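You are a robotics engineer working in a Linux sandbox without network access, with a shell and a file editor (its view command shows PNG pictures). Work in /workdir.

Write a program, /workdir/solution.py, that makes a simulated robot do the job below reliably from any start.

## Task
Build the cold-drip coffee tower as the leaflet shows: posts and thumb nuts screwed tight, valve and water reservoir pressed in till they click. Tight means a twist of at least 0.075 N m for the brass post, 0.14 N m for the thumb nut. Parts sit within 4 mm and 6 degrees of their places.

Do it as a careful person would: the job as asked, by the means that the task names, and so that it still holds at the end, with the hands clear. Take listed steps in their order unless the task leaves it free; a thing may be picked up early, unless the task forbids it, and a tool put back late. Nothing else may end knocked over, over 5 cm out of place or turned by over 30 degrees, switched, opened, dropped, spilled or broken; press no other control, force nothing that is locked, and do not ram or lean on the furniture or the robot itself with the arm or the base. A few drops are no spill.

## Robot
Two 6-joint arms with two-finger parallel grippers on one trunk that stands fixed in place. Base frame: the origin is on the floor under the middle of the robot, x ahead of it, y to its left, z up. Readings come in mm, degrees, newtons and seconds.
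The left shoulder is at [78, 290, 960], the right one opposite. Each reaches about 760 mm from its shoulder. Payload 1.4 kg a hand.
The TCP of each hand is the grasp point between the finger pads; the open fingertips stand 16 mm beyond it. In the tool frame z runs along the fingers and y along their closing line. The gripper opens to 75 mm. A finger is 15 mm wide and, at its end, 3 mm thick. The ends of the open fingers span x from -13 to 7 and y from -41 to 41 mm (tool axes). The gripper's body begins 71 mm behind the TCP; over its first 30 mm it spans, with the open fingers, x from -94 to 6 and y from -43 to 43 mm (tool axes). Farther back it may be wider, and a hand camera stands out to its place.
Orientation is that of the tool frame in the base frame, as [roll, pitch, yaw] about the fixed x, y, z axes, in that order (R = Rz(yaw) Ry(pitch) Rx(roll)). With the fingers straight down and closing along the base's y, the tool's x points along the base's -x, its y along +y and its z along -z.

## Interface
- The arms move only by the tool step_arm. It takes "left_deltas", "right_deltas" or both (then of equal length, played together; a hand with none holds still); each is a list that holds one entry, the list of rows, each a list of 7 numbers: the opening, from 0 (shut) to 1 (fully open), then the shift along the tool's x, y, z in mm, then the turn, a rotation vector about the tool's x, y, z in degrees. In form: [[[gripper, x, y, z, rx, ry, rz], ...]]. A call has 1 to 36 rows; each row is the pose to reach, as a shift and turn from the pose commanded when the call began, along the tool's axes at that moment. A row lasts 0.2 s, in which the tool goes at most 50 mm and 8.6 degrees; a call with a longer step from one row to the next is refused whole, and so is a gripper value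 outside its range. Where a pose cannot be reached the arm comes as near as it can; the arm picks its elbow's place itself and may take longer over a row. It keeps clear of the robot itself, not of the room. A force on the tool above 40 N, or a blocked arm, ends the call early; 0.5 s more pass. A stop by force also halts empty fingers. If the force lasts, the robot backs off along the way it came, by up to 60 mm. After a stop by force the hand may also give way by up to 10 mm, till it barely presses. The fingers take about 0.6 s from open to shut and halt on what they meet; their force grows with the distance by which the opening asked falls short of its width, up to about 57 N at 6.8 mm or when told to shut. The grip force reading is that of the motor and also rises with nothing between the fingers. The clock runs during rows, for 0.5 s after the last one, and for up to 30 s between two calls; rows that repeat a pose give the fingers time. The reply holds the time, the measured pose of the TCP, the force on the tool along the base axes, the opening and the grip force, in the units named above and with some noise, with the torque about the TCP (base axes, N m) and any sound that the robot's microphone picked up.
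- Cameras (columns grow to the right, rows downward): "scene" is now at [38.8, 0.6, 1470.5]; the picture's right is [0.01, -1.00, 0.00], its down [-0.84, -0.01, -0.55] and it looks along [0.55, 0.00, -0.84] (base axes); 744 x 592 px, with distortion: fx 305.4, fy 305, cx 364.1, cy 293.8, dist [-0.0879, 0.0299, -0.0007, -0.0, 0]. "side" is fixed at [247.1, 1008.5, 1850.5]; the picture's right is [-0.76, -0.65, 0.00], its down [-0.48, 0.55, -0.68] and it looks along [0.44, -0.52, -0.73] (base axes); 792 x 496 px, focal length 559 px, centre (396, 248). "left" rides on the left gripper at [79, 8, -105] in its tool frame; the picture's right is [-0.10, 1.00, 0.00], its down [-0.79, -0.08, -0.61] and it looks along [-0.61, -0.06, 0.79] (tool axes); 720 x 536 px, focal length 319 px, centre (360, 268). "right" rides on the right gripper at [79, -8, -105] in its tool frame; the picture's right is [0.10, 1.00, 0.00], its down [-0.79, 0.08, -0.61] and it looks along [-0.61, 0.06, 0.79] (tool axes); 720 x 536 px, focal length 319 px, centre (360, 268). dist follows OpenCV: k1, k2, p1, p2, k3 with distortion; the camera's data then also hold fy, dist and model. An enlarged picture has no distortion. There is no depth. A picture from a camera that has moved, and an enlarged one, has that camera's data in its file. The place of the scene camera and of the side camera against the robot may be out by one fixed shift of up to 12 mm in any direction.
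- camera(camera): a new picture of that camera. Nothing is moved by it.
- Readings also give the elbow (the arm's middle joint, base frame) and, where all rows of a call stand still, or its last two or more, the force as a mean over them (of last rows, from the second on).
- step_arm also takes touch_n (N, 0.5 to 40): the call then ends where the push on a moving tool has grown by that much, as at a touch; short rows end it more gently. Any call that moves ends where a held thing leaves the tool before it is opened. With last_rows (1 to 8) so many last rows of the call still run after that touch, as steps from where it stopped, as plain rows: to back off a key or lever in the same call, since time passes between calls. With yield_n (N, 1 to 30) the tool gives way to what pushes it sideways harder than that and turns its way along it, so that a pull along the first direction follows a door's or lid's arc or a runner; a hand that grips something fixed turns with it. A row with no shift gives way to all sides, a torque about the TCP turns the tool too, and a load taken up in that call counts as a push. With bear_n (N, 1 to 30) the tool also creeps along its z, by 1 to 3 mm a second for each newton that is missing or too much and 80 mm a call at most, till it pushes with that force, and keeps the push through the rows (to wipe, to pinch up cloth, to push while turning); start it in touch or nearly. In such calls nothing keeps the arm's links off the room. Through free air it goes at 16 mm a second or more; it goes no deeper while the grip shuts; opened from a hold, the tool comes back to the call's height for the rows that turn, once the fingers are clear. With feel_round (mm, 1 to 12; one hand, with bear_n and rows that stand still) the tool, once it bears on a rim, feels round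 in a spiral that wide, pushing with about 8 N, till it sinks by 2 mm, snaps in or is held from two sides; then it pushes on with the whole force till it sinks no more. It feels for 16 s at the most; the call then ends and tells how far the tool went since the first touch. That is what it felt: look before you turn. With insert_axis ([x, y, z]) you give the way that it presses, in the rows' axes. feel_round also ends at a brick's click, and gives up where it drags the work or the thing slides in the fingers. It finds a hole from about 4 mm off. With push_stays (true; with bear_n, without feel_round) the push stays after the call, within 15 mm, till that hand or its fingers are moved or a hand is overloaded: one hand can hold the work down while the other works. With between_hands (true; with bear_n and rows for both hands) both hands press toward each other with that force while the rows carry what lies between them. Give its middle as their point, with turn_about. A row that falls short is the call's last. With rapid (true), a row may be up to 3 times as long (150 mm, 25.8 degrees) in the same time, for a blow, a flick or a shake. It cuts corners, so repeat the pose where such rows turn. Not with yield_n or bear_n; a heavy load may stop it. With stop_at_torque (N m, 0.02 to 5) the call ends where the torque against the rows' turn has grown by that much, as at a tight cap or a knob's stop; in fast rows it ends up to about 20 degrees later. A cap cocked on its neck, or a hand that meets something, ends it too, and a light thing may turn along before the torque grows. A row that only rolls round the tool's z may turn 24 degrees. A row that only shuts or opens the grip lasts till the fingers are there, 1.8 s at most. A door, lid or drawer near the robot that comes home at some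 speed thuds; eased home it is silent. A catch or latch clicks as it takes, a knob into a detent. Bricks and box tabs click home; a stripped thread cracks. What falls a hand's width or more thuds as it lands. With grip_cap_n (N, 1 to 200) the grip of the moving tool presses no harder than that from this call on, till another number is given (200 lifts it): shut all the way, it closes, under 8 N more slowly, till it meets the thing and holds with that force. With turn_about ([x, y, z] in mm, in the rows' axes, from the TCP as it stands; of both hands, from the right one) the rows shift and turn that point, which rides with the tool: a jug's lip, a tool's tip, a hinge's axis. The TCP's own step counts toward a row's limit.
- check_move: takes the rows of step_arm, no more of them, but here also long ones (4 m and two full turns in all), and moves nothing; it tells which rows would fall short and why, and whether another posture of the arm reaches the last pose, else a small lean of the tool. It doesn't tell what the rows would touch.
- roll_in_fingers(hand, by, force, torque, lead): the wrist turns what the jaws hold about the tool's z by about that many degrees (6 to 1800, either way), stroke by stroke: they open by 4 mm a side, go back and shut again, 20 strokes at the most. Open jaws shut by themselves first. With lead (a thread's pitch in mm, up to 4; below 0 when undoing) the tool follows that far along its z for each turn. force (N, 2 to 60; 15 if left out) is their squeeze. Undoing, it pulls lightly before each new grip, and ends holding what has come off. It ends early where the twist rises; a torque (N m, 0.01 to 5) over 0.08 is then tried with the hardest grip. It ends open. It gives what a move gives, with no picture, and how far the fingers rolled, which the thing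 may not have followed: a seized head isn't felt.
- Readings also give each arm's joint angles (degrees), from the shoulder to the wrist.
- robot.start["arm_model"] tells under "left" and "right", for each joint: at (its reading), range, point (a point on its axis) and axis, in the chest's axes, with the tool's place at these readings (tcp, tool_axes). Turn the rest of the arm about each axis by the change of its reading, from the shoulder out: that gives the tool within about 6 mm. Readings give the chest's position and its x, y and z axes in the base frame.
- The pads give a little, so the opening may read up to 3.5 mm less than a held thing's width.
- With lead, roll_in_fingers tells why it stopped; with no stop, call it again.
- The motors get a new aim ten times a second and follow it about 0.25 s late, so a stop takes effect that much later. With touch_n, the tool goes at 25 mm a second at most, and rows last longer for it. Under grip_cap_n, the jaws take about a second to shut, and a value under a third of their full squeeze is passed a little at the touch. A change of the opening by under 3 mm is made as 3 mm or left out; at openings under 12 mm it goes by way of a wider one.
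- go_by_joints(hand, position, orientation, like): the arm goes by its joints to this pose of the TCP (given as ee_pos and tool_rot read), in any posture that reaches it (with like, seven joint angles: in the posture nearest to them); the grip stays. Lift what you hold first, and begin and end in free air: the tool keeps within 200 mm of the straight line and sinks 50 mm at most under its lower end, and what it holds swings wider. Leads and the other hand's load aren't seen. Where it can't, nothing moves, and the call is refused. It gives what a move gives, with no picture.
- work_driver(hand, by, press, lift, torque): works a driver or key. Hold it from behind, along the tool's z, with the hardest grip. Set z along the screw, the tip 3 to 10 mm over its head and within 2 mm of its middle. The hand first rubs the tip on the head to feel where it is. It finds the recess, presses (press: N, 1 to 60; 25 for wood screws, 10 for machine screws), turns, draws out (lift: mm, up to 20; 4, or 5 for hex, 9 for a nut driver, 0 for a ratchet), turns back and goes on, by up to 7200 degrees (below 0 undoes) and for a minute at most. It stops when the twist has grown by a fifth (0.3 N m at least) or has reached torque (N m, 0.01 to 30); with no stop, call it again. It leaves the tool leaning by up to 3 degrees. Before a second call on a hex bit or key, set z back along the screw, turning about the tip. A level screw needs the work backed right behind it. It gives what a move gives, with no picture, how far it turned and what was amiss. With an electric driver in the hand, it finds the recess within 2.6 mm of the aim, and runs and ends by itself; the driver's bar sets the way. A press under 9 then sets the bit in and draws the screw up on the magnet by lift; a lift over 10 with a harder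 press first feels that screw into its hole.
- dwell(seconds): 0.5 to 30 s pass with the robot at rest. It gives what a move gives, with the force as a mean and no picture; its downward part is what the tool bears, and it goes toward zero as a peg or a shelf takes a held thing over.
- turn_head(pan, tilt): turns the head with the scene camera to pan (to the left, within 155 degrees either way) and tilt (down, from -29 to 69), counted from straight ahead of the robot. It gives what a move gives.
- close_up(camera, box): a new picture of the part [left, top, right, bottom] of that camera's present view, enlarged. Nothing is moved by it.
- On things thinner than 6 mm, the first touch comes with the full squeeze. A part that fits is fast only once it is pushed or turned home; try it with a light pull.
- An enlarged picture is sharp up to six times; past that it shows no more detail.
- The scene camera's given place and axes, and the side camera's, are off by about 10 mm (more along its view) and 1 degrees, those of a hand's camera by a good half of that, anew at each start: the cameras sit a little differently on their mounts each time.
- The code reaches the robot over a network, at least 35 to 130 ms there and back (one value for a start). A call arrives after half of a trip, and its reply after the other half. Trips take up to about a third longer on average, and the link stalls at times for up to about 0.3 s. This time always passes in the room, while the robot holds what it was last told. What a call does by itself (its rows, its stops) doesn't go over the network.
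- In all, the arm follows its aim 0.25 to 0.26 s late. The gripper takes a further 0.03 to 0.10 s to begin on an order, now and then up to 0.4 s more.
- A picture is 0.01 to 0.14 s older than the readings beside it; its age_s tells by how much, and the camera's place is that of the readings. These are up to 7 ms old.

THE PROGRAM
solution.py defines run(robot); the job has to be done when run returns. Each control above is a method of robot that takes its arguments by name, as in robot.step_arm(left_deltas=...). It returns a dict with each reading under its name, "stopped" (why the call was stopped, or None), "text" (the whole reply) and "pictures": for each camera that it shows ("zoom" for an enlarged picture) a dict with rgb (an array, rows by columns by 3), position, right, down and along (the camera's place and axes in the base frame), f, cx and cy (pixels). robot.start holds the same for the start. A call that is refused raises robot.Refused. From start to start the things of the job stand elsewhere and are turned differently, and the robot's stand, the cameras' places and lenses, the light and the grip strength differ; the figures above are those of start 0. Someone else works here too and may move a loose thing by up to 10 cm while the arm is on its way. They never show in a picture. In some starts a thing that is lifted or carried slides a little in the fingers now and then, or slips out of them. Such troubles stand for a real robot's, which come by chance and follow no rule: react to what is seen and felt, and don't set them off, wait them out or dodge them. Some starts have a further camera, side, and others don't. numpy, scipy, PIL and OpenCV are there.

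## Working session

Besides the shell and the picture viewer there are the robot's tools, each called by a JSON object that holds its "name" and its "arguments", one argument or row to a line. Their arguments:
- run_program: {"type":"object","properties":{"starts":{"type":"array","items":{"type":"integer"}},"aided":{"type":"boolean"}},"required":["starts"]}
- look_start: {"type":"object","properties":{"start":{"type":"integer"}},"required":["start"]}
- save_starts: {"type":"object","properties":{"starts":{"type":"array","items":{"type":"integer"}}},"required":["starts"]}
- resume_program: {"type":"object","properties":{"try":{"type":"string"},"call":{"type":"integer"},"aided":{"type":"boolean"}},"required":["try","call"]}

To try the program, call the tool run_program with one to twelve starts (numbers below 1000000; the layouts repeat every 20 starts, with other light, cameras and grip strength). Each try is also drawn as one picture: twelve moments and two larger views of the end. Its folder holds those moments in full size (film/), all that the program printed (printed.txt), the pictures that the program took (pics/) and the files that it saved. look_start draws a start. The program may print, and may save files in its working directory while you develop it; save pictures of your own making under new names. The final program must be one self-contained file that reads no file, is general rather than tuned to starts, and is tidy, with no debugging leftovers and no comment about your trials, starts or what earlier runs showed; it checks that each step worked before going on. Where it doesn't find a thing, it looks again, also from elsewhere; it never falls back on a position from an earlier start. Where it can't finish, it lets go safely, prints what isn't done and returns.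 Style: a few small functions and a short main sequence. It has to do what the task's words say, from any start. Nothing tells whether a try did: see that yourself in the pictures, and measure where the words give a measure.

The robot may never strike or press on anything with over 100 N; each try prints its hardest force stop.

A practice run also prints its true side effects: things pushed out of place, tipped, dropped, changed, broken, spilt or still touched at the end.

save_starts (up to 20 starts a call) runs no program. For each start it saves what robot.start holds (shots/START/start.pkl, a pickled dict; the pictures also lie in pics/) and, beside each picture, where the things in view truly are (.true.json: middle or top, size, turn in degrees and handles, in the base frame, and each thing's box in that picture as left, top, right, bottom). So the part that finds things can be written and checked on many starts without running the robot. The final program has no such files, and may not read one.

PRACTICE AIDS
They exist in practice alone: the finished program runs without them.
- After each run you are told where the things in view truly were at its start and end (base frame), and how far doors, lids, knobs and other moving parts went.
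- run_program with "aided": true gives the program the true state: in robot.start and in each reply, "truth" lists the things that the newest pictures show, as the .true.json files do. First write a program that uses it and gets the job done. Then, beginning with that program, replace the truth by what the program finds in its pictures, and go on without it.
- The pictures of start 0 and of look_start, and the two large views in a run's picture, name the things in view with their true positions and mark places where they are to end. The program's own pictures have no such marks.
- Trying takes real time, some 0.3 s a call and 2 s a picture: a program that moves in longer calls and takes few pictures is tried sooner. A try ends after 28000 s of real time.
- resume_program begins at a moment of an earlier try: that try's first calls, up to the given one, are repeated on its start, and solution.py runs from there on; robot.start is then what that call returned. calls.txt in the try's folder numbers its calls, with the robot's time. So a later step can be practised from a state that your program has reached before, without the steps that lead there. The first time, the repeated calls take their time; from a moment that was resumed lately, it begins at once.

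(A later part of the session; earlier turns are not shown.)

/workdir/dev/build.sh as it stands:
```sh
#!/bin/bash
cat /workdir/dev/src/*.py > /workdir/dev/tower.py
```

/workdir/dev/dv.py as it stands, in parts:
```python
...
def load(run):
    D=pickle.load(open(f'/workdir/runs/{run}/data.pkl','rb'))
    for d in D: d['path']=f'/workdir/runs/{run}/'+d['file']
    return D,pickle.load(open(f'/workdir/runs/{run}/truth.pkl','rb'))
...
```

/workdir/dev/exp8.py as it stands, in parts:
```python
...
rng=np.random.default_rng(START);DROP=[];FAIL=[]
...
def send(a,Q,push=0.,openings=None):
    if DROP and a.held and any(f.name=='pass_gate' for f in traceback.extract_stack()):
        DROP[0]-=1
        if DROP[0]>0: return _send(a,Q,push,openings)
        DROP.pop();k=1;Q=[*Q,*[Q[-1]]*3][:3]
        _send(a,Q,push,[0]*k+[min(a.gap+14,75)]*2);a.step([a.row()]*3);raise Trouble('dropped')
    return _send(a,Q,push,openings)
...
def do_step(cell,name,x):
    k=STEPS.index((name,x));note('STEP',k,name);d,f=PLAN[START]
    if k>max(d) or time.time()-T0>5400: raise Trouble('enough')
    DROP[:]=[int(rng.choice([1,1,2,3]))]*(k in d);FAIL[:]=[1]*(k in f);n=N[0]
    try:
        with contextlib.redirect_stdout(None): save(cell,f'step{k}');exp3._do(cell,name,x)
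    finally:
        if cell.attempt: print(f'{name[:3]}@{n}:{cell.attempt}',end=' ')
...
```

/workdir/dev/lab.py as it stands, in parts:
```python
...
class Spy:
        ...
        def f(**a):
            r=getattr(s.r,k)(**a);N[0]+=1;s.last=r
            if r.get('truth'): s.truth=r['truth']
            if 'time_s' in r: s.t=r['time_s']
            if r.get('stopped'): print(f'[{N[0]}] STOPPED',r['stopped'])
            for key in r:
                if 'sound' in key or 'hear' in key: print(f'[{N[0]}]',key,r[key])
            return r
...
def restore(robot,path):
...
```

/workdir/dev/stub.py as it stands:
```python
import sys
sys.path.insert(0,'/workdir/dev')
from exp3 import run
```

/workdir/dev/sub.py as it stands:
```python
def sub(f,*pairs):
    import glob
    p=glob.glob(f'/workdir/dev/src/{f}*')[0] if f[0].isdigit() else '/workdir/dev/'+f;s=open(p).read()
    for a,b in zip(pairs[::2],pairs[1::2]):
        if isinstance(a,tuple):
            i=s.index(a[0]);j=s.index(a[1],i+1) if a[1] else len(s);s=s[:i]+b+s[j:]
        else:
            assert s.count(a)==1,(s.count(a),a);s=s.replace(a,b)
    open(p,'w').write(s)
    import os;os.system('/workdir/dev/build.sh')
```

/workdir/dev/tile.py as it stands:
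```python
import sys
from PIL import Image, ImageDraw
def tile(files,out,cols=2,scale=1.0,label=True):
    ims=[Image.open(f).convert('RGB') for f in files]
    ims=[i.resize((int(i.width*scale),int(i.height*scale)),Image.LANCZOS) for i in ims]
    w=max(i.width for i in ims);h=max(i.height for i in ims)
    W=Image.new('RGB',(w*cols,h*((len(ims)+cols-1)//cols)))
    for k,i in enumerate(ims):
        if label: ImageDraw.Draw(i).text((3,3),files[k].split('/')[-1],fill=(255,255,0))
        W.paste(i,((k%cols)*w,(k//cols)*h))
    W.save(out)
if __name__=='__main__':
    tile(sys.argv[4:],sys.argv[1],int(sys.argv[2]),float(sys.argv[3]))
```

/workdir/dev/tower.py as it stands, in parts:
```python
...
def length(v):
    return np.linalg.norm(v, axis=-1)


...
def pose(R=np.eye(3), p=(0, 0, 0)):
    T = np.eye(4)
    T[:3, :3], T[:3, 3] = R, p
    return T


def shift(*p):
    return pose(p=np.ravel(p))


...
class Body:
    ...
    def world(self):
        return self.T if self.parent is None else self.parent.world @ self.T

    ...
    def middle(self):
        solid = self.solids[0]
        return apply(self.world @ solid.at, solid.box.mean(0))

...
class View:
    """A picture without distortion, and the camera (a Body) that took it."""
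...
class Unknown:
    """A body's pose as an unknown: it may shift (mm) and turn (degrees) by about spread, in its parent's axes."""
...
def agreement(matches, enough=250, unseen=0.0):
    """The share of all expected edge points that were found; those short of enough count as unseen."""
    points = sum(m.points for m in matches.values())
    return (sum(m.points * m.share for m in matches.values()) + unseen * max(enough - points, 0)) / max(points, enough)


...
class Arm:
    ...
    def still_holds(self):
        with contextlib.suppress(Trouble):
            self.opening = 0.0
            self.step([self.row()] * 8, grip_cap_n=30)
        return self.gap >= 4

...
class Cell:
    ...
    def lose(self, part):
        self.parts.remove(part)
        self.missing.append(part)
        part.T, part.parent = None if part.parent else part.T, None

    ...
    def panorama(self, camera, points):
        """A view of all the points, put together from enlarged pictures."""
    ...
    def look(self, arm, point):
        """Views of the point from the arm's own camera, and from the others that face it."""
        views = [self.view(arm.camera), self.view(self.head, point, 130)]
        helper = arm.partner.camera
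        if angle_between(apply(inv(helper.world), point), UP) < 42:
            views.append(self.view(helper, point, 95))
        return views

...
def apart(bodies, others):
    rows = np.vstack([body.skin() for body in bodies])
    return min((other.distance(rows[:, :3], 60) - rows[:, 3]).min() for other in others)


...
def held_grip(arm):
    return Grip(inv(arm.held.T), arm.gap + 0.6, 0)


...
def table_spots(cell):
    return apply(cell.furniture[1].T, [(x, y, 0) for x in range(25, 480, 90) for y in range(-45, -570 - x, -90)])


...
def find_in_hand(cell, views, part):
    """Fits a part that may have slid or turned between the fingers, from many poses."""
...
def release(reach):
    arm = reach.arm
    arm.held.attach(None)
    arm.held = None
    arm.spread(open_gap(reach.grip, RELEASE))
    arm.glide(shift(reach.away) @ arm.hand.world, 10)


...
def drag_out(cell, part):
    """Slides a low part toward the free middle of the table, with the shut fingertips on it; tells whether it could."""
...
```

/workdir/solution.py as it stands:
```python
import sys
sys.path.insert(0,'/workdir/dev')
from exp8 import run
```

```bash
cd /workdir; cp dev/tower_v10.py solution.py; f(){ sed -E 's/ lag \[[^]]*\]//; s/ bias \[[^]]*\]//' | cut -c1-210; }; awk '$1>=58 && $1<=112' runs/043_start162/moves.txt | f
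```

```text
59 LOOK 0.86 ['right', 'scene'] right [ 0.87 -0.89  0.45] 0.20 | base 272,0.80 [0.64 0.39 0.01] [-0.01 -0.    0.32] | post 321,0.86 [-0.18 -0.06  0.03] [-0.04  0.   -0.  ]
60 94.0 r 6 p [ 533.5 -246.5  855.3] ++--+- gap 30.0 0.0 F [-1.0, 0.6, 0.1] [0.02, -0.02, -0.02]
61 95.9 r 7 p [ 548.6 -243.2  834. ] ++--++ gap 30.0 0.0 F [0.0, 0.4, -0.1] [0.02, 0.06, 0.0]
62 97.3 r 1 p [ 549.3 -243.3  834.6] ++--++ gap 15.1 25.9 F [-0.9, -0.41, 0.27] [-0.01, 0.05, 0.0]
63 99.0 r 6 p [ 550.  -243.   850.8] +--+++ gap 15.1 25.8 F [-0.5, 0.6, -2.1] [0.0, -0.02, 0.03]
64 100.8 r 6 p [ 549.7 -243.2  867.5] +--+++ gap 15.1 25.8 F [-0.6, 0.7, -2.3] [0.01, 0.0, 0.04]
65 105.0 r 17 p [578.1 117.9 866.5] ++-+++ gap 15.3 26.2 F [-2.5, -3.1, -0.2] [0.04, -0.04, 0.0]
66 108.6 l 12 p [437.2 239.2 909.4] +++--- gap 75.0 0.2 F [0.2, 0.4, -0.2] [0.01, 0.01, 0.05]
69 LOOK 0.78 ['right', 'scene', 'left'] left [ 0.35 -0.2   1.23] 0.27 right [-1.17  1.55 -0.83] 0.38 | base 999,0.75 [-0.43 -0.1  -0.01] [-0.    0.01 -0.33] | post 161,0.92 [ 0.58 -0.1   2.32] [-0.03 -1.08  0.0
70 111.1 r 5 p [577.5 118.  863.1] -+-+-+ gap 15.3 26.6 F [-2.2, -1.4, -0.7] [-0.02, -0.04, 0.0]
71 112.5 r 3 p [583.8 121.1 869.1] -+---+ gap 29.3 0.0 F [-3.2, -2.2, 0.4] [0.01, 0.04, 0.02]
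72 113.6 r 3 p [584.1 121.  869.1] -+---+ gap 29.3 0.0 F [-2.46, -1.89, 0.27] [-0.02, 0.02, 0.0]
72 ## TROUBLE dropped ['set_in', 'pass_gate', 'hold_over', 'glide', 'follow', 'send']
73 116.8 l 12 p [ 203.5  547.4 1290.3] ---+++ gap 75.0 0.0 F [0.5, -0.9, -1.8] [0.05, -0.03, 0.01]
74 119.7 r 8 p [583.8 122.3 869.4] -+---+ gap 9.5 27.9 F [-1.17, -0.72, 0.22] [-0.06, -0.01, -0.03]
81 LOOK 0.79 ['scene'] | base 369,0.77 [ 0.06 -0.21  0.  ] [ 0.   -0.   -0.03] | block 113,0.74 [-0.09  0.04 -0.  ] [-0.   -0.   -0.18] | wide shelf 343,0.94 [ 0.01 -0.   -0.  ] [ 0.   -0.    0.01] | narrow she
81 ## PLAN post 10.3s None
83 LOOK 0.73 ['right', 'scene'] right [0.02 0.3  0.27] 0.23 | base 286,0.67 [-0.15 -0.03 -0.  ] [-0.    0.01 -0.1 ] | post 132,0.64 [ 4.23 -0.73 -7.72] [ 0.35  3.76 -0.64]
83 ## PLAN post 2.8s [('right', 30, 15.8, 84, 20)]
86 ## TROUBLE the right arm was stopped: stopped in row 27 (right hand): the arm was blocked; the commanded pose is now the measured one ['travel', 'follow', 'send', 'send', 'step', 'step']
87 166.6 r 8 p [529.3 -65.2 929.6] 000000 gap 9.9 31.0 F [0.3, 0.99, -2.12] [-0.08, -0.32, 0.06]
94 LOOK 0.68 ['scene'] | base 688,0.03 [-0.07  0.47 -0.  ] [ 0.   -0.   -0.08] | block 356,0.80 [ 0.   -0.21  0.  ] [-0.01 -0.   -0.01] | wide shelf 343,0.94 [ 0.   -0.05 -0.  ] [ 0. -0. -0.] | narrow shelf 289
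94 ## FIND base 1 0.00 15s False true [([550.0, -75.0, 797.0], 23)]
95 185.4 l 10 p [ 336.9  215.6 1044.3] ++++-- gap 75.0 0.1 F [-1.0, 0.3, 0.5] [0.02, -0.03, -0.01]
99 LOOK 0.81 ['left'] left [-0.22  0.11 -1.42] 0.25
100 189.2 l 10 p [ 204.   549.5 1291.6] ----++ gap 75.0 0.0 F [0.3, -0.6, 0.3] [0.0, 0.01, 0.01]
100 ## FIND base 2 0.00 87s False true [([550.0, -75.0, 797.0], 23)]
100 ## TROUBLE the base is nowhere to be seen ['run', 'run', 'run', 'do_step', 'do_step', 'choose']
101 221.3 r 8 p [529.2 -65.8 929.3] 000000 gap 9.9 30.4 F [0.95, 0.61, -3.76] [-0.06, -0.33, 0.08]
103 LOOK 0.66 ['right', 'scene'] right [ 1.61 -0.74 -1.46] 0.44 | post 142,0.75 [ 0.14 -0.36  3.02] [ 0.06 -2.06 -0.14]
106 ## TROUBLE the right arm was stopped: stopped in row 14 (right hand): the arm was blocked; the commanded pose is now the measured one ['travel', 'follow', 'send', 'send', 'step', 'step']
106 ## TROUBLE the post could not be mounted ['<module>', 'run', 'run', 'run', 'do_step', 'do_step']
107 241.4 r 8 p [530.8  15.9 917.1] 000000 gap 10.5 28.7 F [-1.77, 0.1, -1.45] [0.01, -0.62, 0.05]
109 LOOK 0.69 ['right', 'scene'] right [-0.94 -0.05  0.29] 0.28 | post 143,0.84 [-2.87 -1.27  8.75] [ 0.44 -3.96 -0.76]
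112 ## TROUBLE the right arm was stopped: stopped in row 19 (right hand): the arm was blocked; the commanded pose is now the measured one ['travel', 'follow', 'send', 'send', 'step', 'step']
```

```bash
cd /workdir; f(){ sed -E 's/ bias \[[^]]*\]//' | cut -c1-220; }; awk '$1>=301' runs/043_start177/moves.txt | f; echo; awk '$1>=1000' runs/043_start163/moves.txt | grep -E "##|cover" | f
```

```text
301 LOOK 0.84 ['right', 'scene', 'left'] left [ 0.94 -0.22  0.28] 0.40 right [ 0.12  0.42 -0.27] 0.17 | base 853,0.75 [-0.12 -0.05  0.  ] [ 0.01 -0.    0.1 ] | post 489,0.89 [ 0.07 -0.07 -1.96] [-0.01  0.06  0.  ]
301 ## post aside 0.1 height 0.0 turned 0.1
301 ## STEP 2 flask
302 603.3 r 13 p [ 216.  -544.8 1290.9] lag [-0.16 -0.27  0.73 -0.71  0.25  0.41] ---+++ gap 25.0 0.1 F [0.4, 0.0, -0.9] [-0.03, 0.0, 0.0]
303 607.6 l 11 p [ 570.6  362.8 1092.9] lag [-0.42 -0.62 -0.97  0.84 -0.56  0.14] ---+-+ gap 0.0 36.6 F [-0.1, 0.1, -0.8] [0.0, -0.01, 0.04]
304 610.5 l 11 p [ 210.7  554.2 1291. ] lag [ 0.42 -0.27  0.27 -0.2   0.37  0.13] --+--- gap 0.0 37.0 F [0.6, 0.7, 2.1] [-0.04, 0.01, 0.04]
311 LOOK 0.84 ['scene'] | base 564,0.78 [-0.11  0.15  0.01] [ 0.04 -0.01 -0.18] | block 413,0.91 [-0.18 -0.06  0.  ] [-0.01 -0.   -0.1 ] | wide shelf 339,0.95 [-0.07 -0.05 -0.  ] [-0.   -0.    0.02] | narrow shelf 293,0.
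311 ## flask aside 309.3 height -20.7 turned 0.2
311 ## PLAN flask 0.1s [('right', 2, 64, 27, 45)]
312 616.0 r 10 p [ 533.4 -270.5 1082.6] lag [ 0.09  0.41  1.23 -1.01 -0.35 -0.41] +++--- gap 74.6 0.1 F [0.3, -0.6, 0.5] [0.02, 0.03, -0.03]
313 619.0 r 12 p [325.5 118.  814.6] lag [ 0.07  0.99  0.56 -1.03  0.41  0.18] +++-++ gap 74.6 0.1 F [0.0, -0.5, 0.7] [-0.03, 0.03, 0.05]
315 LOOK 0.70 ['right', 'scene'] right [-1.87 -0.37 -0.49] 0.45 | base 0,0.00 [0. 0. 0.] [0. 0. 0.] | flask 428,0.60 [-0.86 -0.21 -0.01] [-0.02 -0.   -0.  ]
316 621.4 r 5 p [330.1 123.6 787. ] lag [-0.34  0.91 -0.45 -0.95  0.07 -0.03] -+--++ gap 74.6 0.0 F [-1.7, -0.5, 1.4] [-0.02, 0.05, 0.0]
317 623.2 r 6 p [339.2 136.3 765.6] lag [-0.15  0.65 -0.4  -0.38 -0.35 -0.03] -+---+ gap 74.6 0.1 F [-1.1, -0.3, 0.8] [-0.03, 0.01, -0.03]
318 624.6 r 4 p [339.2 135.9 765.9] lag [ 0.34 -1.03 -0.21 -0.11 -0.12 -0.29] +--+-- gap 74.6 0.0 F [-0.9, -0.4, -1.1] [0.03, -0.01, 0.01]
319 626.1 r 4 p [338.8 136.7 769.5] lag [ 0.25 -0.56  0.09 -0.44  0.17 -0.19] +-+-+- gap 74.6 0.1 F [0.5, 1.6, -1.4] [-0.02, -0.01, 0.01]
320 627.5 r 1 p [338.9 136.9 769.2] lag [ 0.19 -0.62  0.1  -0.34  0.05  0.01] +-+-+- gap 62.6 26.8 F [0.54, 0.74, -0.16] [0.04, -0.03, 0.0]
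321 629.4 r 6 p [338.9 137.6 786.5] lag [ 0.17 -1.14 -0.55 -0.29  0.09 -0.2 ] +--++- gap 62.6 26.3 F [-0.2, -0.2, -0.9] [0.03, -0.03, 0.01]
324 ## TROUBLE the right arm was stopped: stopped in row 5 (right hand): the held thing left the tool; the commanded pose is now the measured one ['glide', 'follow', 'send', 'send', 'step', 'step']
325 634.7 r 8 p [340.8 141.2 807.7] lag [ 0.06 -0.06 -0.02 -0.01 -0.09  0.1 ] 000000 gap 41.8 26.8 F [-0.02, -0.24, 0.02] [-0.01, 0.01, -0.02]
332 LOOK 0.82 ['scene'] | base 564,0.78 [-0.14  0.04  0.01] [ 0.02 -0.01  0.02] | block 218,0.79 [-0.18  0.03  0.  ] [-0.01  0.   -0.01] | wide shelf 35,0.96 [-0.13  0.09 -0.  ] [-0.    0.    0.07] | narrow shelf 96,0.96
332 ## FIND nut 1 0.29 6s False true [([468.0, -306.0, 776.0], 0), ([465.0, -371.0, 776.0], 0)]
333 645.9 l 10 p [ 265.5  205.1 1008.9] lag [ 0.29 -0.99  1.06  0.14  0.46  0.28] +-++++ gap 0.0 36.8 F [1.3, -0.4, -0.2] [-0.02, 0.02, -0.03]
337 LOOK 0.72 ['left'] left [-0.84  1.56  0.07] 0.22
338 650.0 l 10 p [ 215.3  553.2 1289.9] lag [-1.52 -0.06 -0.02 -0.52 -1.72 -0.68] -+---- gap 0.0 36.5 F [-0.7, -0.4, -1.9] [-0.01, 0.02, 0.01]
338 ## FIND nut 2 0.61 34s [689.  47. 790.] 48 true [([468.0, -306.0, 776.0], 0), ([465.0, -371.0, 776.0], 0)]
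338 ## PLAN flask 1.0s None
340 LOOK 0.66 ['right', 'scene'] right [0.69 0.17 0.23] 0.11 | base 75,0.94 [ 0.01  0.11 -0.  ] [-0.   -0.   -0.01] | flask 261,0.26 [ 0.59 -0.88 -1.  ] [ 0.22 -0.44 -0.19]
342 LOOK 0.72 ['right', 'scene'] right [0.7  0.27 0.33] 0.18 | base 75,0.93 [ 0.05  0.14 -0.  ] [-0.   -0.03  0.  ] | flask 124,0.59 [-16.48   0.55  -9.09] [-0.03 -0.81 -0.1 ]
342 ## TROUBLE there is no place to put the flask down ['do_step', 'mount', 'set_in', 'fetch', 'bring_nearer', 'put_down']
343 713.3 r 8 p [341.5 141.5 808. ] lag [ 0.06 -0.06 -0.02 -0.01 -0.09  0.1 ] 000000 gap 41.8 26.1 F [0.21, -0.28, 0.04] [0.03, -0.02, 0.01]
350 LOOK 0.83 ['scene'] | base 564,0.78 [-0.28 -0.09  0.01] [0.01 0.   0.01] | block 212,0.80 [-0.26  0.08 -0.  ] [-0.  0. -0.] | wide shelf 28,0.96 [-0.13  0.01 -0.  ] [-0.    0.    0.07] | narrow shelf 102,0.94 [-0.18 
350 ## PLAN flask 1.0s None
352 LOOK 0.74 ['right', 'scene'] right [-0.15 -0.27  0.04] 0.13 | base 92,0.94 [ 0.01  0.24 -0.  ] [-0.   -0.    0.01] | flask 122,0.60 [ 0.04 -0.12  0.  ] [ 0.02  0.1  -0.01]
352 ## TROUBLE there is no place to put the flask down ['do_step', 'mount', 'set_in', 'fetch', 'bring_nearer', 'put_down']
353 748.7 r 8 p [341.4 141.2 808.1] lag [ 0.06 -0.06 -0.02 -0.01 -0.09  0.1 ] 000000 gap 41.8 26.3 F [-0.12, 0.01, -0.17] [0.01, 0.0, 0.03]
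355 LOOK 0.74 ['right', 'scene'] right [ 0.   -0.09  0.05] 0.06 | base 92,0.94 [ 0.03  0.04 -0.  ] [-0.   -0.    0.03] | flask 122,0.60 [-0.06  0.    0.  ] [ 0.01 -0.1  -0.  ]
355 ## TROUBLE there is no place to put the flask down ['run', 'run', 'do_step', 'do_step', 'empty_hands', 'put_down']
355 ## TROUBLE the flask could not be mounted ['<module>', 'run', 'run', 'run', 'do_step', 'do_step']
356 781.3 r 8 p [341.4 141.1 808.1] lag [ 0.06 -0.06 -0.02 -0.01 -0.09  0.1 ] 000000 gap 41.8 26.1 F [-0.13, 0.16, -0.09] [0.0, 0.01, -0.03]
358 LOOK 0.74 ['right', 'scene'] right [ 0.01  0.08 -0.11] 0.08 | base 92,0.94 [ 0.03  0.03 -0.  ] [-0.   -0.    0.02] | flask 122,0.60 [-0.08  0.03  0.02] [ 0.   -0.11 -0.  ]
358 ## TROUBLE there is no place to put the flask down ['run', 'run', 'run', 'finish', 'empty_hands', 'put_down']
359 813.8 r 8 p [341.4 141.2 808. ] lag [ 0.06 -0.06 -0.02 -0.01 -0.09  0.1 ] 000000 gap 41.8 26.2 F [0.0, -0.18, -0.04] [0.03, -0.03, -0.01]
361 LOOK 0.74 ['right', 'scene'] right [-0.03 -0.05  0.03] 0.06 | base 92,0.94 [ 0.02 -0.   -0.  ] [-0.   -0.    0.01] | flask 121,0.60 [ 0.08 -0.07 -0.  ] [ 0.02  0.14 -0.01]
361 ## TROUBLE there is no place to put the flask down ['run', 'run', 'run', 'finish', 'empty_hands', 'put_down']
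362 846.3 r 8 p [341.4 141.2 808.1] lag [ 0.06 -0.06 -0.02 -0.01 -0.09  0.1 ] 000000 gap 41.8 26.0 F [0.08, -0.14, 0.19] [0.02, -0.02, -0.01]
364 LOOK 0.74 ['right', 'scene'] right [-0.03  0.05 -0.02] 0.02 | base 92,0.94 [ 0.01  0.01 -0.  ] [-0.   -0.    0.01] | flask 122,0.60 [-0.08  0.03 -0.01] [ 0.01 -0.13 -0.01]
364 ## TROUBLE there is no place to put the flask down ['run', 'run', 'run', 'finish', 'empty_hands', 'put_down']

1002 LOOK 0.77 ['right', 'scene', 'left'] left [-0.7  -2.07  1.66] 0.35 right [-1.53 -0.44 -0.18] 0.09 | wide shelf 28,0.85 [ 0.03 -0.03  0.  ] [-0.    0.    0.02] | flask 49,0.88 [ 0.04 -0.01  0.  ] [ 0. -0. -0.] | cham
1007 LOOK 0.80 ['right', 'scene', 'left'] left [0.01 0.97 0.03] 0.15 right [ 0.2   0.6  -0.13] 0.11 | wide shelf 0,0.00 [0. 0. 0.] [0. 0. 0.] | flask 0,0.00 [0. 0. 0.] [0. 0. 0.] | chamber 0,0.00 [0. 0. 0.] [0. 0. 0.] | 
1014 LOOK 0.79 ['right', 'scene'] right [0.11 0.51 0.27] 0.20 | wide shelf 11,0.96 [-0.01 -0.08  0.  ] [-0.    0.    0.01] | flask 0,0.00 [0. 0. 0.] [0. 0. 0.] | chamber 0,0.00 [0. 0. 0.] [0. 0. 0.] | filter 0,0.00 [0. 0
1019 LOOK 0.76 ['right', 'scene', 'left'] left [ 1.28  1.03 -1.1 ] 0.33 right [ 1.23 -1.46  0.12] 0.24 | wide shelf 12,0.86 [ 0.02 -0.    0.  ] [-0.  0.  0.] | flask 0,0.00 [0. 0. 0.] [0. 0. 0.] | chamber 14,0.62 [0.03 0
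1021 ## TROUBLE dropped ['set_in', 'pass_gate', 'hold_over', 'glide', 'follow', 'send']
1023 ## TROUBLE the cover has slipped out of the fingers ['do_step', 'do_step', 'stand_back', 'still_holds', 'step', 'step']
1031 ## FIND cover 1 0.00 6s False true [([573.0, -62.0, 1081.0], 0)]
1043 ## FIND cover 3 0.34 93s False true [([573.0, -62.0, 1081.0], 0)]
1043 ## TROUBLE the cover is nowhere to be seen ['run', 'run', 'run', 'do_step', 'do_step', 'choose']
1050 ## FIND cover 1 0.52 10s False true [([573.0, -62.0, 1081.0], 0)]
1062 ## FIND cover 3 0.43 86s [837. 190. 781.] 74 true [([573.0, -62.0, 1081.0], 0)]
1062 ## cover aside 349.5 height -289.9 turned 74.4
1062 ## PLAN cover 1.2s None
1062 ## TROUBLE the cover had to be laid better first ['run', 'do_step', 'do_step', 'mount', 'set_in', 'fetch']
1069 LOOK 0.81 ['scene'] | base 472,0.77 [-0.    0.01 -0.  ] [ 0.   -0.   -0.01] | block 373,0.93 [-0.01  0.02  0.  ] [-0.  0. -0.] | cover 286,0.53 [0.01 0.02 0.  ] [-0.    0.   -0.02]
1069 ## cover aside 349.5 height -289.9 turned 74.4
1069 ## PLAN cover 1.1s None
1069 ## TROUBLE the cover had to be laid better first ['run', 'do_step', 'do_step', 'mount', 'set_in', 'fetch']
1069 ## TROUBLE the cover could not be mounted ['<module>', 'run', 'run', 'run', 'do_step', 'do_step']
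```

```bash
cd /workdir/dev; sed -n 43,58p src/40_arm.py; sed -n 103,111p src/40_arm.py; sed -n 144,231p src/40_arm.py; sed -n 50,66p lab.py; python3 tile.py /tmp/a.png 4 0.55 ../runs/043_start177/v0340r0.jpg ../runs/043_start177/v0340s1.jpg ../runs/043_start162/v0083r0.jpg ../runs/043_start162/v0083s1.jpg
```

```text
class Arm:
    """An arm's shape, its true posture, and commands that make up for its soft and sticky joints."""

    def __init__(self, robot, name, side):
        self.robot, self.name, self.side = robot, name, side
        self.frame = Body("frame", T=np.eye(4))
        self.links = [Body("link", solids, parent=self.frame) for solids in LINKS]
        self.hand = Body("hand", PALM, parent=self.frame)
        self.fingers = [Body("finger", solids, parent=self.hand) for solids in FINGERS]
        self.errors, self.samples = np.zeros((4, 6)), []
        self.way, self.sag, self.drag = np.zeros(6), np.array([0, -0.2, -0.35, 0, 0, 0]), np.zeros(6)
        self.opening, self.held, self.push, self.heard, self.partner = 75.0, None, 0.0, "", None
        self.command = self.read_joints(robot.start)
        self.camera = Body(name, T=inv(forward(side, self.command)) @ given_pose(robot.start["pictures"][name]), parent=self.hand)
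        self.absorb(robot.start)

    def absorb(self, reply):
        self.reading, self.gap = self.read_joints(reply), reply[self.name + "_finger_gap"]
        self.twist = reply[self.name + "_ft_torque"][2]
        weight = own_weight(self.side, self.reading + self.errors[1])
        self.yielded = self.reading - self.command + self.lead(weight)
        self.torques = weight + STIFFNESS * (self.yielded - np.clip(self.yielded, -0.3, 0.3))
        self.posture = self.true_posture(self.reading, self.torques, self.way)
        self.show(self.posture, self.gap)

    def send(self, postures, push=0.0, openings=None):
        """One row for each posture. A joint's command leads by its friction, in the way it moves, and by its load."""
        rows, origin, turning_point = [], inv(forward(self.side, self.command)), self.posture
        pushes = push if np.ndim(push) else np.linspace(self.push, push, len(postures) + 1)[1:]
        for q, self.push, self.opening in zip(postures, pushes, openings or itertools.repeat(self.opening)):
            self.way = np.where(np.abs(q - turning_point) * JOINT_LEVERS > 0.8, np.sign(q - turning_point), self.way)
            turning_point = np.where((q - turning_point) * self.way > 0, q, turning_point)
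            load = self.load_torques(q, self.push)
            torques = own_weight(self.side, q) + load
            self.command = self.reading_for(q, self.give(torques, self.way)) + self.lead(torques) - load / STIFFNESS
            rows.append(self.row(origin @ forward(self.side, self.command)))
        return self.step(rows)

    def row(self, move=np.eye(4)):
        return np.r_[self.opening / 75, move[:3, 3], turn_vector(move)].tolist()

    def step(self, rows, **options):
        reply = self.robot.step_arm(**{self.name + "_deltas": [rows]}, rapid=True, **options)
        self.absorb(reply)
        self.heard += str(reply.get("heard") or "")
        if reply["stopped"]:
            self.partner.absorb(reply)
            self.relax()
            self.partner.relax()
            raise Trouble(f"the {self.name} arm was stopped: {reply['stopped']}")
        if self.held and self.gap < 4:
            raise Trouble(f"the {self.held.name} has slipped out of the fingers")
        return reply

    def relax(self):
        """Commands the pose that the arm reads, so that it pushes nothing and the command is known again."""
        self.command, self.way, self.push = self.reading, np.zeros(6), 0.0
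        T = forward(self.side, self.command)
        angles = Rotation.from_matrix(T[:3, :3]).as_euler("xyz", degrees=True)
        with contextlib.suppress(self.robot.Refused):
            self.absorb(self.robot.go_by_joints(hand=self.name, position=T[:3, 3].tolist(), orientation=angles.tolist(),
                                                like=np.insert(self.command, 2, 0).tolist()))

    def follow(self, path, pace, free=False):
        """Moves through the postures at up to pace mm, and a fifth as many degrees, a row.

        A move in free air teaches the arm how far its joints trail.
        """
        path, pace, half = np.array([self.posture, *path]), np.broadcast_to(pace, len(path)), len(path) // 2
        counts = row_counts(self.side, path, pace)
        if half and (counts.sum() > 32 or counts @ pace > 5 * 170):
            self.follow(path[1:half + 1], pace[:half])
            return self.follow(path[half + 1:], pace[half:], free)
        self.send(eased(self.side, path, pace))
        if np.abs(self.yielded).max() > 12:
            self.relax()
            raise Trouble(f"the {self.name} arm is off its course")
        miss = np.clip(path[-1] - self.posture, -0.6, 0.6)
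        telling = free & (((self.posture - path[0]) * self.way > 0.1) | (miss * self.way > 0))
        self.sag = np.clip(self.sag + 0.25 * miss * telling, -1.2, 1.2)
        self.drag = np.clip(self.drag + 0.25 * miss * telling * self.way, -0.5, 0.8)

    def glide(self, T, pace, free=False):
        """Moves the tool straight to a pose."""
        start = self.hand.world
        count = int(max(length(T[:3, 3] - start[:3, 3]) / 8, length(turn_vector(inv(start) @ T)) / 4)) + 1
        path = [self.posture_for(blend(start, T, (k + 1) / count), -1) for k in range(count)]
        if any(q is None for q in path):
            raise Trouble(f"the {self.name} arm cannot reach that far")
        self.follow(path, pace, free)

    def home_in(self, T, pace):
        """Glides to a pose in free air, and corrects what that missed."""
        for _ in range(3):
            self.glide(T, pace, free=True)
            if length((T - self.hand.world)[:3, 3]) < 1.6:
                return

    def grip(self, force):
        self.opening = 0.0
        self.step([self.row()], grip_cap_n=force)

    def still_holds(self):
        with contextlib.suppress(Trouble):
            self.opening = 0.0
            self.step([self.row()] * 8, grip_cap_n=30)
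        return self.gap >= 4

    def spread(self, opening):
        self.opening = min(opening, 75.0)
        self.step([self.row()], grip_cap_n=200)


_refit=Cell.refit
def refit(cell,views,freedoms,*a,**k):
    before={b:b.T.copy() for b in freedoms};hands=[x.hand.world for x in cell.arms];S=state(cell)
    m=_refit(cell,views,freedoms,*a,**k)
    with open('moves.txt','a') as f:
        print(N[0],'LOOK %.2f'%agreement(m),[v.camera.name for v in views],*[f'{x.name} {x.hand.world[:3,3]-h[:3,3]} {length(turn_vector(x.hand.world@inv(h))):.2f}' for x,h in zip(cell.arms,hands) if x.camera in [v.camera for v in views]],
          *[f'| {b.name} {m[b].points},{m[b].share:.2f} {b.T[:3,3]-T[:3,3]} {turn_vector(b.T@inv(T))}' for b,T in before.items() if b in m],file=f)
    for i,v in enumerate(views):
        cv2.imwrite(f'v{N[0]:04d}{v.camera.name[0]}{i}.jpg',overlay(v,cell.parts,cell.movables,1),[1,88])
    return m
Cell.refit=refit
def true_cell(robot,run):
    cell=Cell(robot)
    for a in cell.arms: a.follow(densely([a.posture,PARKED],40),75)
    D,cell.parts,cam,V=world(run);cell.head.T=cam.T
    m=([t for t in truth(int(run.split('start')[1])) if 'menu' in t['name']]+[dict(centre=[380,611],yaw=-104)])[0]
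    T=pose(rot('z',m['yaw']+98),(*m['centre'][:2],TABLE))@shift(-84,-217,0)
```

View /tmp/a.png

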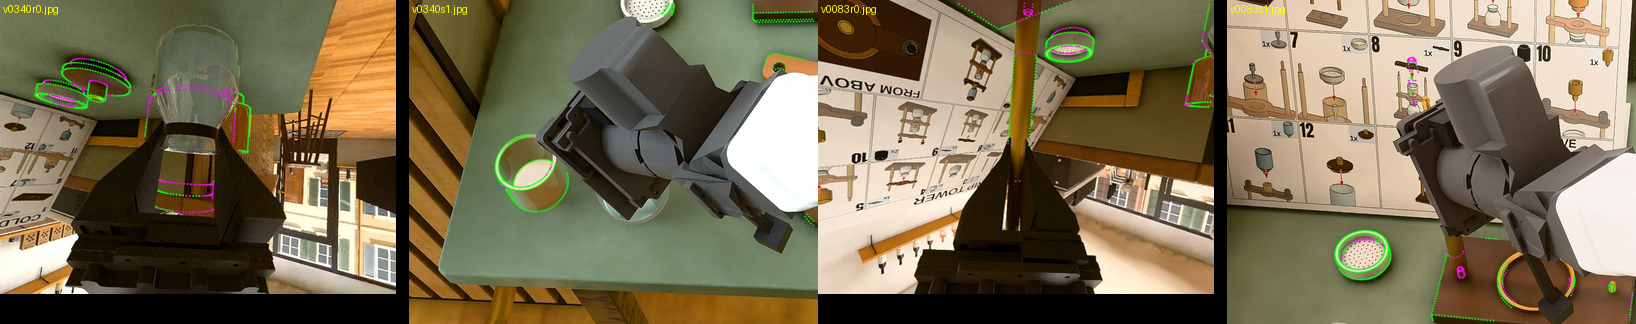

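```bash
cd /workdir/dev; cat > e1.py <<'EOF'
from sub import sub
sub('70','''    """Fits a part that may have slid or turned between the fingers, from many poses."""
    trials = []
    for part.T in [pose(rot("y", tilt), (x, 0, z)) @ part.T for x, z, tilt in [(0, 0, 0), *DICE.normal(0, (4, 4, 7), (24, 3))]]:
        match = fit(itertools.product(views, [part]), [Unknown(part, HELD, (0, 0, 0))], cell.movables, 6)[part]
        trials.append((agreement({part: match}, 60), part.T))
''','''    """Fits a part that may have slid, fallen or turned between the fingers, from many poses."""
    falls = [shift(-depth * part.parent.world[2, :3] * (1, 0, 1)) for depth in range(0, 100, 4)]
    slides = [pose(rot("y", tilt), (x, 0, z)) for x, z, tilt in DICE.normal(0, (4, 4, 7), (24, 3))]
    before, trials = part.middle, []
    for part.T in [move @ part.T for move in falls + slides]:
        match = fit(itertools.product(views, [part]), [Unknown(part, HELD, (0, 0, 0))], cell.movables, 6)[part]
        trials.append((agreement({part: match}, 60) - length(part.middle - before) / 700, part.T))
''','''def comes_up(arm, move):''','''def back_off(arm):
    """Lets go of the held part where it is."""
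    release(Reach(0, arm, held_grip(arm), None, -50 * arm.hand.world[:3, 2]))


def comes_up(arm, move):''','''    release(Reach(0, arm, held_grip(arm), None, -50 * arm.hand.world[:3, 2]))
    x, y, _''','''    back_off(arm)
    x, y, _''','''def stand_back(cell):''','''def check_hold(cell, arm):
    """Checks that the hand still has its part; one that has fallen onto something between the fingers is left there."""
    part, before = arm.held, arm.held.middle
    if arm.still_holds():
        find_in_hand(cell, cell.look(arm, before), part)
        supports = [body for body in cell.parts + cell.furniture if body is not part]
        if before[2] - part.middle[2] > 10 and apart([part], supports) < 5:
            back_off(arm)
    else:
        cell.lose(part)
        arm.held = None


def stand_back(cell):''','''        if arm.held and not arm.still_holds():
            cell.lose(arm.held)
            arm.held = None
''','''        if arm.held:
            check_hold(cell, arm)
''','''and drag_out(cell, part):
            break
''','''and drag_out(cell, part):
            break
    else:
        cell.doubted = None if part.parent else part
''')
sub('60','''    views = [cell.panorama(cell.head, table_spots(cell))]
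    loose = [part for part in cell.parts if part.parent is None]
''','''    top = [cell.base.middle + (SEATS["cover"].height + 50) * UP] if cell.missing and cell.base in cell.parts else []
    views = [cell.panorama(cell.head, np.vstack([table_spots(cell), *top]))]
    clear_view = not any(arm.held for arm in cell.arms)
    loose = [part for part in cell.parts if part.parent is None and (clear_view or part is cell.base)]
''')
EOF
python3 e1.py; cat > t82.py <<'EOF'
from case import *
import json
R='/workdir/runs/043_start177/';cell=restore(None,R+'case332.pkl');arm=cell.arms[1];part=arm.held
fs=sorted(glob.glob(R+'pics/*.json'),key=lambda f:int(os.path.basename(f).split('_')[0]));fs=[f for f in fs if 'true' not in f]
k=max(i for i,f in enumerate(fs) if 'zoom' in f);print(fs[k-1:k+1])
V=[View(dict(json.load(open(f)),rgb=cv2.imread(f[:-4]+'png')[...,::-1]),c) for f,c in zip(fs[k-1:k+1],(arm.camera,cell.head))]
T0=part.T;b=part.middle
for d in range(0,100,4):
    part.T=shift(-d*part.parent.world[2,:3]*(1,0,1))@T0;m=fit(itertools.product(V,[part]),[Unknown(part,HELD,(0,0,0))],cell.movables,6)[part];print(d,m.points,'%.2f'%m.share,(part.middle-b).round(),end='; ')
part.T=T0;t=time.process_time();find_in_hand(cell,V,part);print('\n',part.middle,b,apart([part],[x for x in cell.parts+cell.furniture if x is not part]),time.process_time()-t)
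EOF
export OMP_NUM_THREADS=1 OPENBLAS_NUM_THREADS=1; python3 t82.py
```

```text
['/workdir/runs/043_start177/pics/407_right.json', '/workdir/runs/043_start177/pics/408_zoom.json']
0 265 0.27 [-1. -2.  0.]; 4 271 0.20 [-1. -2. -4.]; 8 277 0.26 [-0. -1. -8.]; 12 278 0.26 [  1.  -1. -10.]; 16 306 0.24 [ -1.  -2. -17.]; 20 319 0.32 [ -1.  -2. -21.]; 24 330 0.25 [ -1.  -2. -25.]; 28 339 0.32 [  1.  -1. -29.]; 32 410 0.57 [ -0.  -2. -38.]; 36 417 0.61 [ -0.  -2. -39.]; 40 408 0.59 [ -0.  -2. -38.]; 44 414 0.67 [ -2.  -3. -38.]; 48 414 0.37 [  2.  -1. -46.]; 52 415 0.37 [  2.  -1. -46.]; 56 432 0.28 [  4.  -0. -54.]; 60 430 0.16 [  5.   1. -59.]; 64 400 0.17 [  3.  -4. -64.]; 68 394 0.13 [  4.  -3. -68.]; 72 413 0.14 [  3.  -4. -71.]; 76 407 0.12 [  3.  -3. -76.]; 80 405 0.13 [  4.  -2. -79.]; 84 397 0.12 [  3.  -3. -83.]; 88 391 0.10 [  2.  -4. -87.]; 92 384 0.08 [  2.  -4. -90.]; 96 378 0.06 [  4.  -3. -95.]; 
 [339.27 138.73 778.26] [341.29 142.21 815.96] 0.2070525657672988 3.191100622
```

```bash
cd /workdir/dev; python3 - <<'EOF'
s=open('exp8.py').read()
a=s.index('PLAN={');b=s.index('\n',a)
s=s[:a]+'PLAN={162:((0,),(1,2,4)),177:((),(0,4,5,6)),163:((12,),(8,10,11)),164:((0,1,5,8),(3,7)),165:((5,),(2,9,11,12))};tower.ATTEMPTS=6;WHERE=[0]'+s[b:]
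s=s.replace("f.name=='pass_gate'","f.name==WHERE[0]")
s=s.replace("k>max(d) or time.time()-T0>5400","k>max(d+f) or time.time()-T0>3900")
s=s.replace("DROP[:]=[int(rng.choice([1,1,2,3]))]*(k in d);FAIL[:]=[1]*(k in f)","DROP[:]=[int(rng.choice([1,1,2,3]))] if k in d else [2]*(k in f);WHERE[0]='pass_gate' if k in d else 'lift_off'")
s=s.replace("DROP.pop();k=1;Q=[*Q,*[Q[-1]]*3][:3]","DROP.pop();k=1 if WHERE[0]=='pass_gate' else 4;Q=[*Q,*[Q[-1]]*6][:k+2]")
open('exp9.py','w').write(s)
EOF
python3 -c "import ast;ast.parse(open('exp9.py').read())"; sed 's/exp3/exp9/' stub.py > ../solution.py
```

```text
(no output)
```

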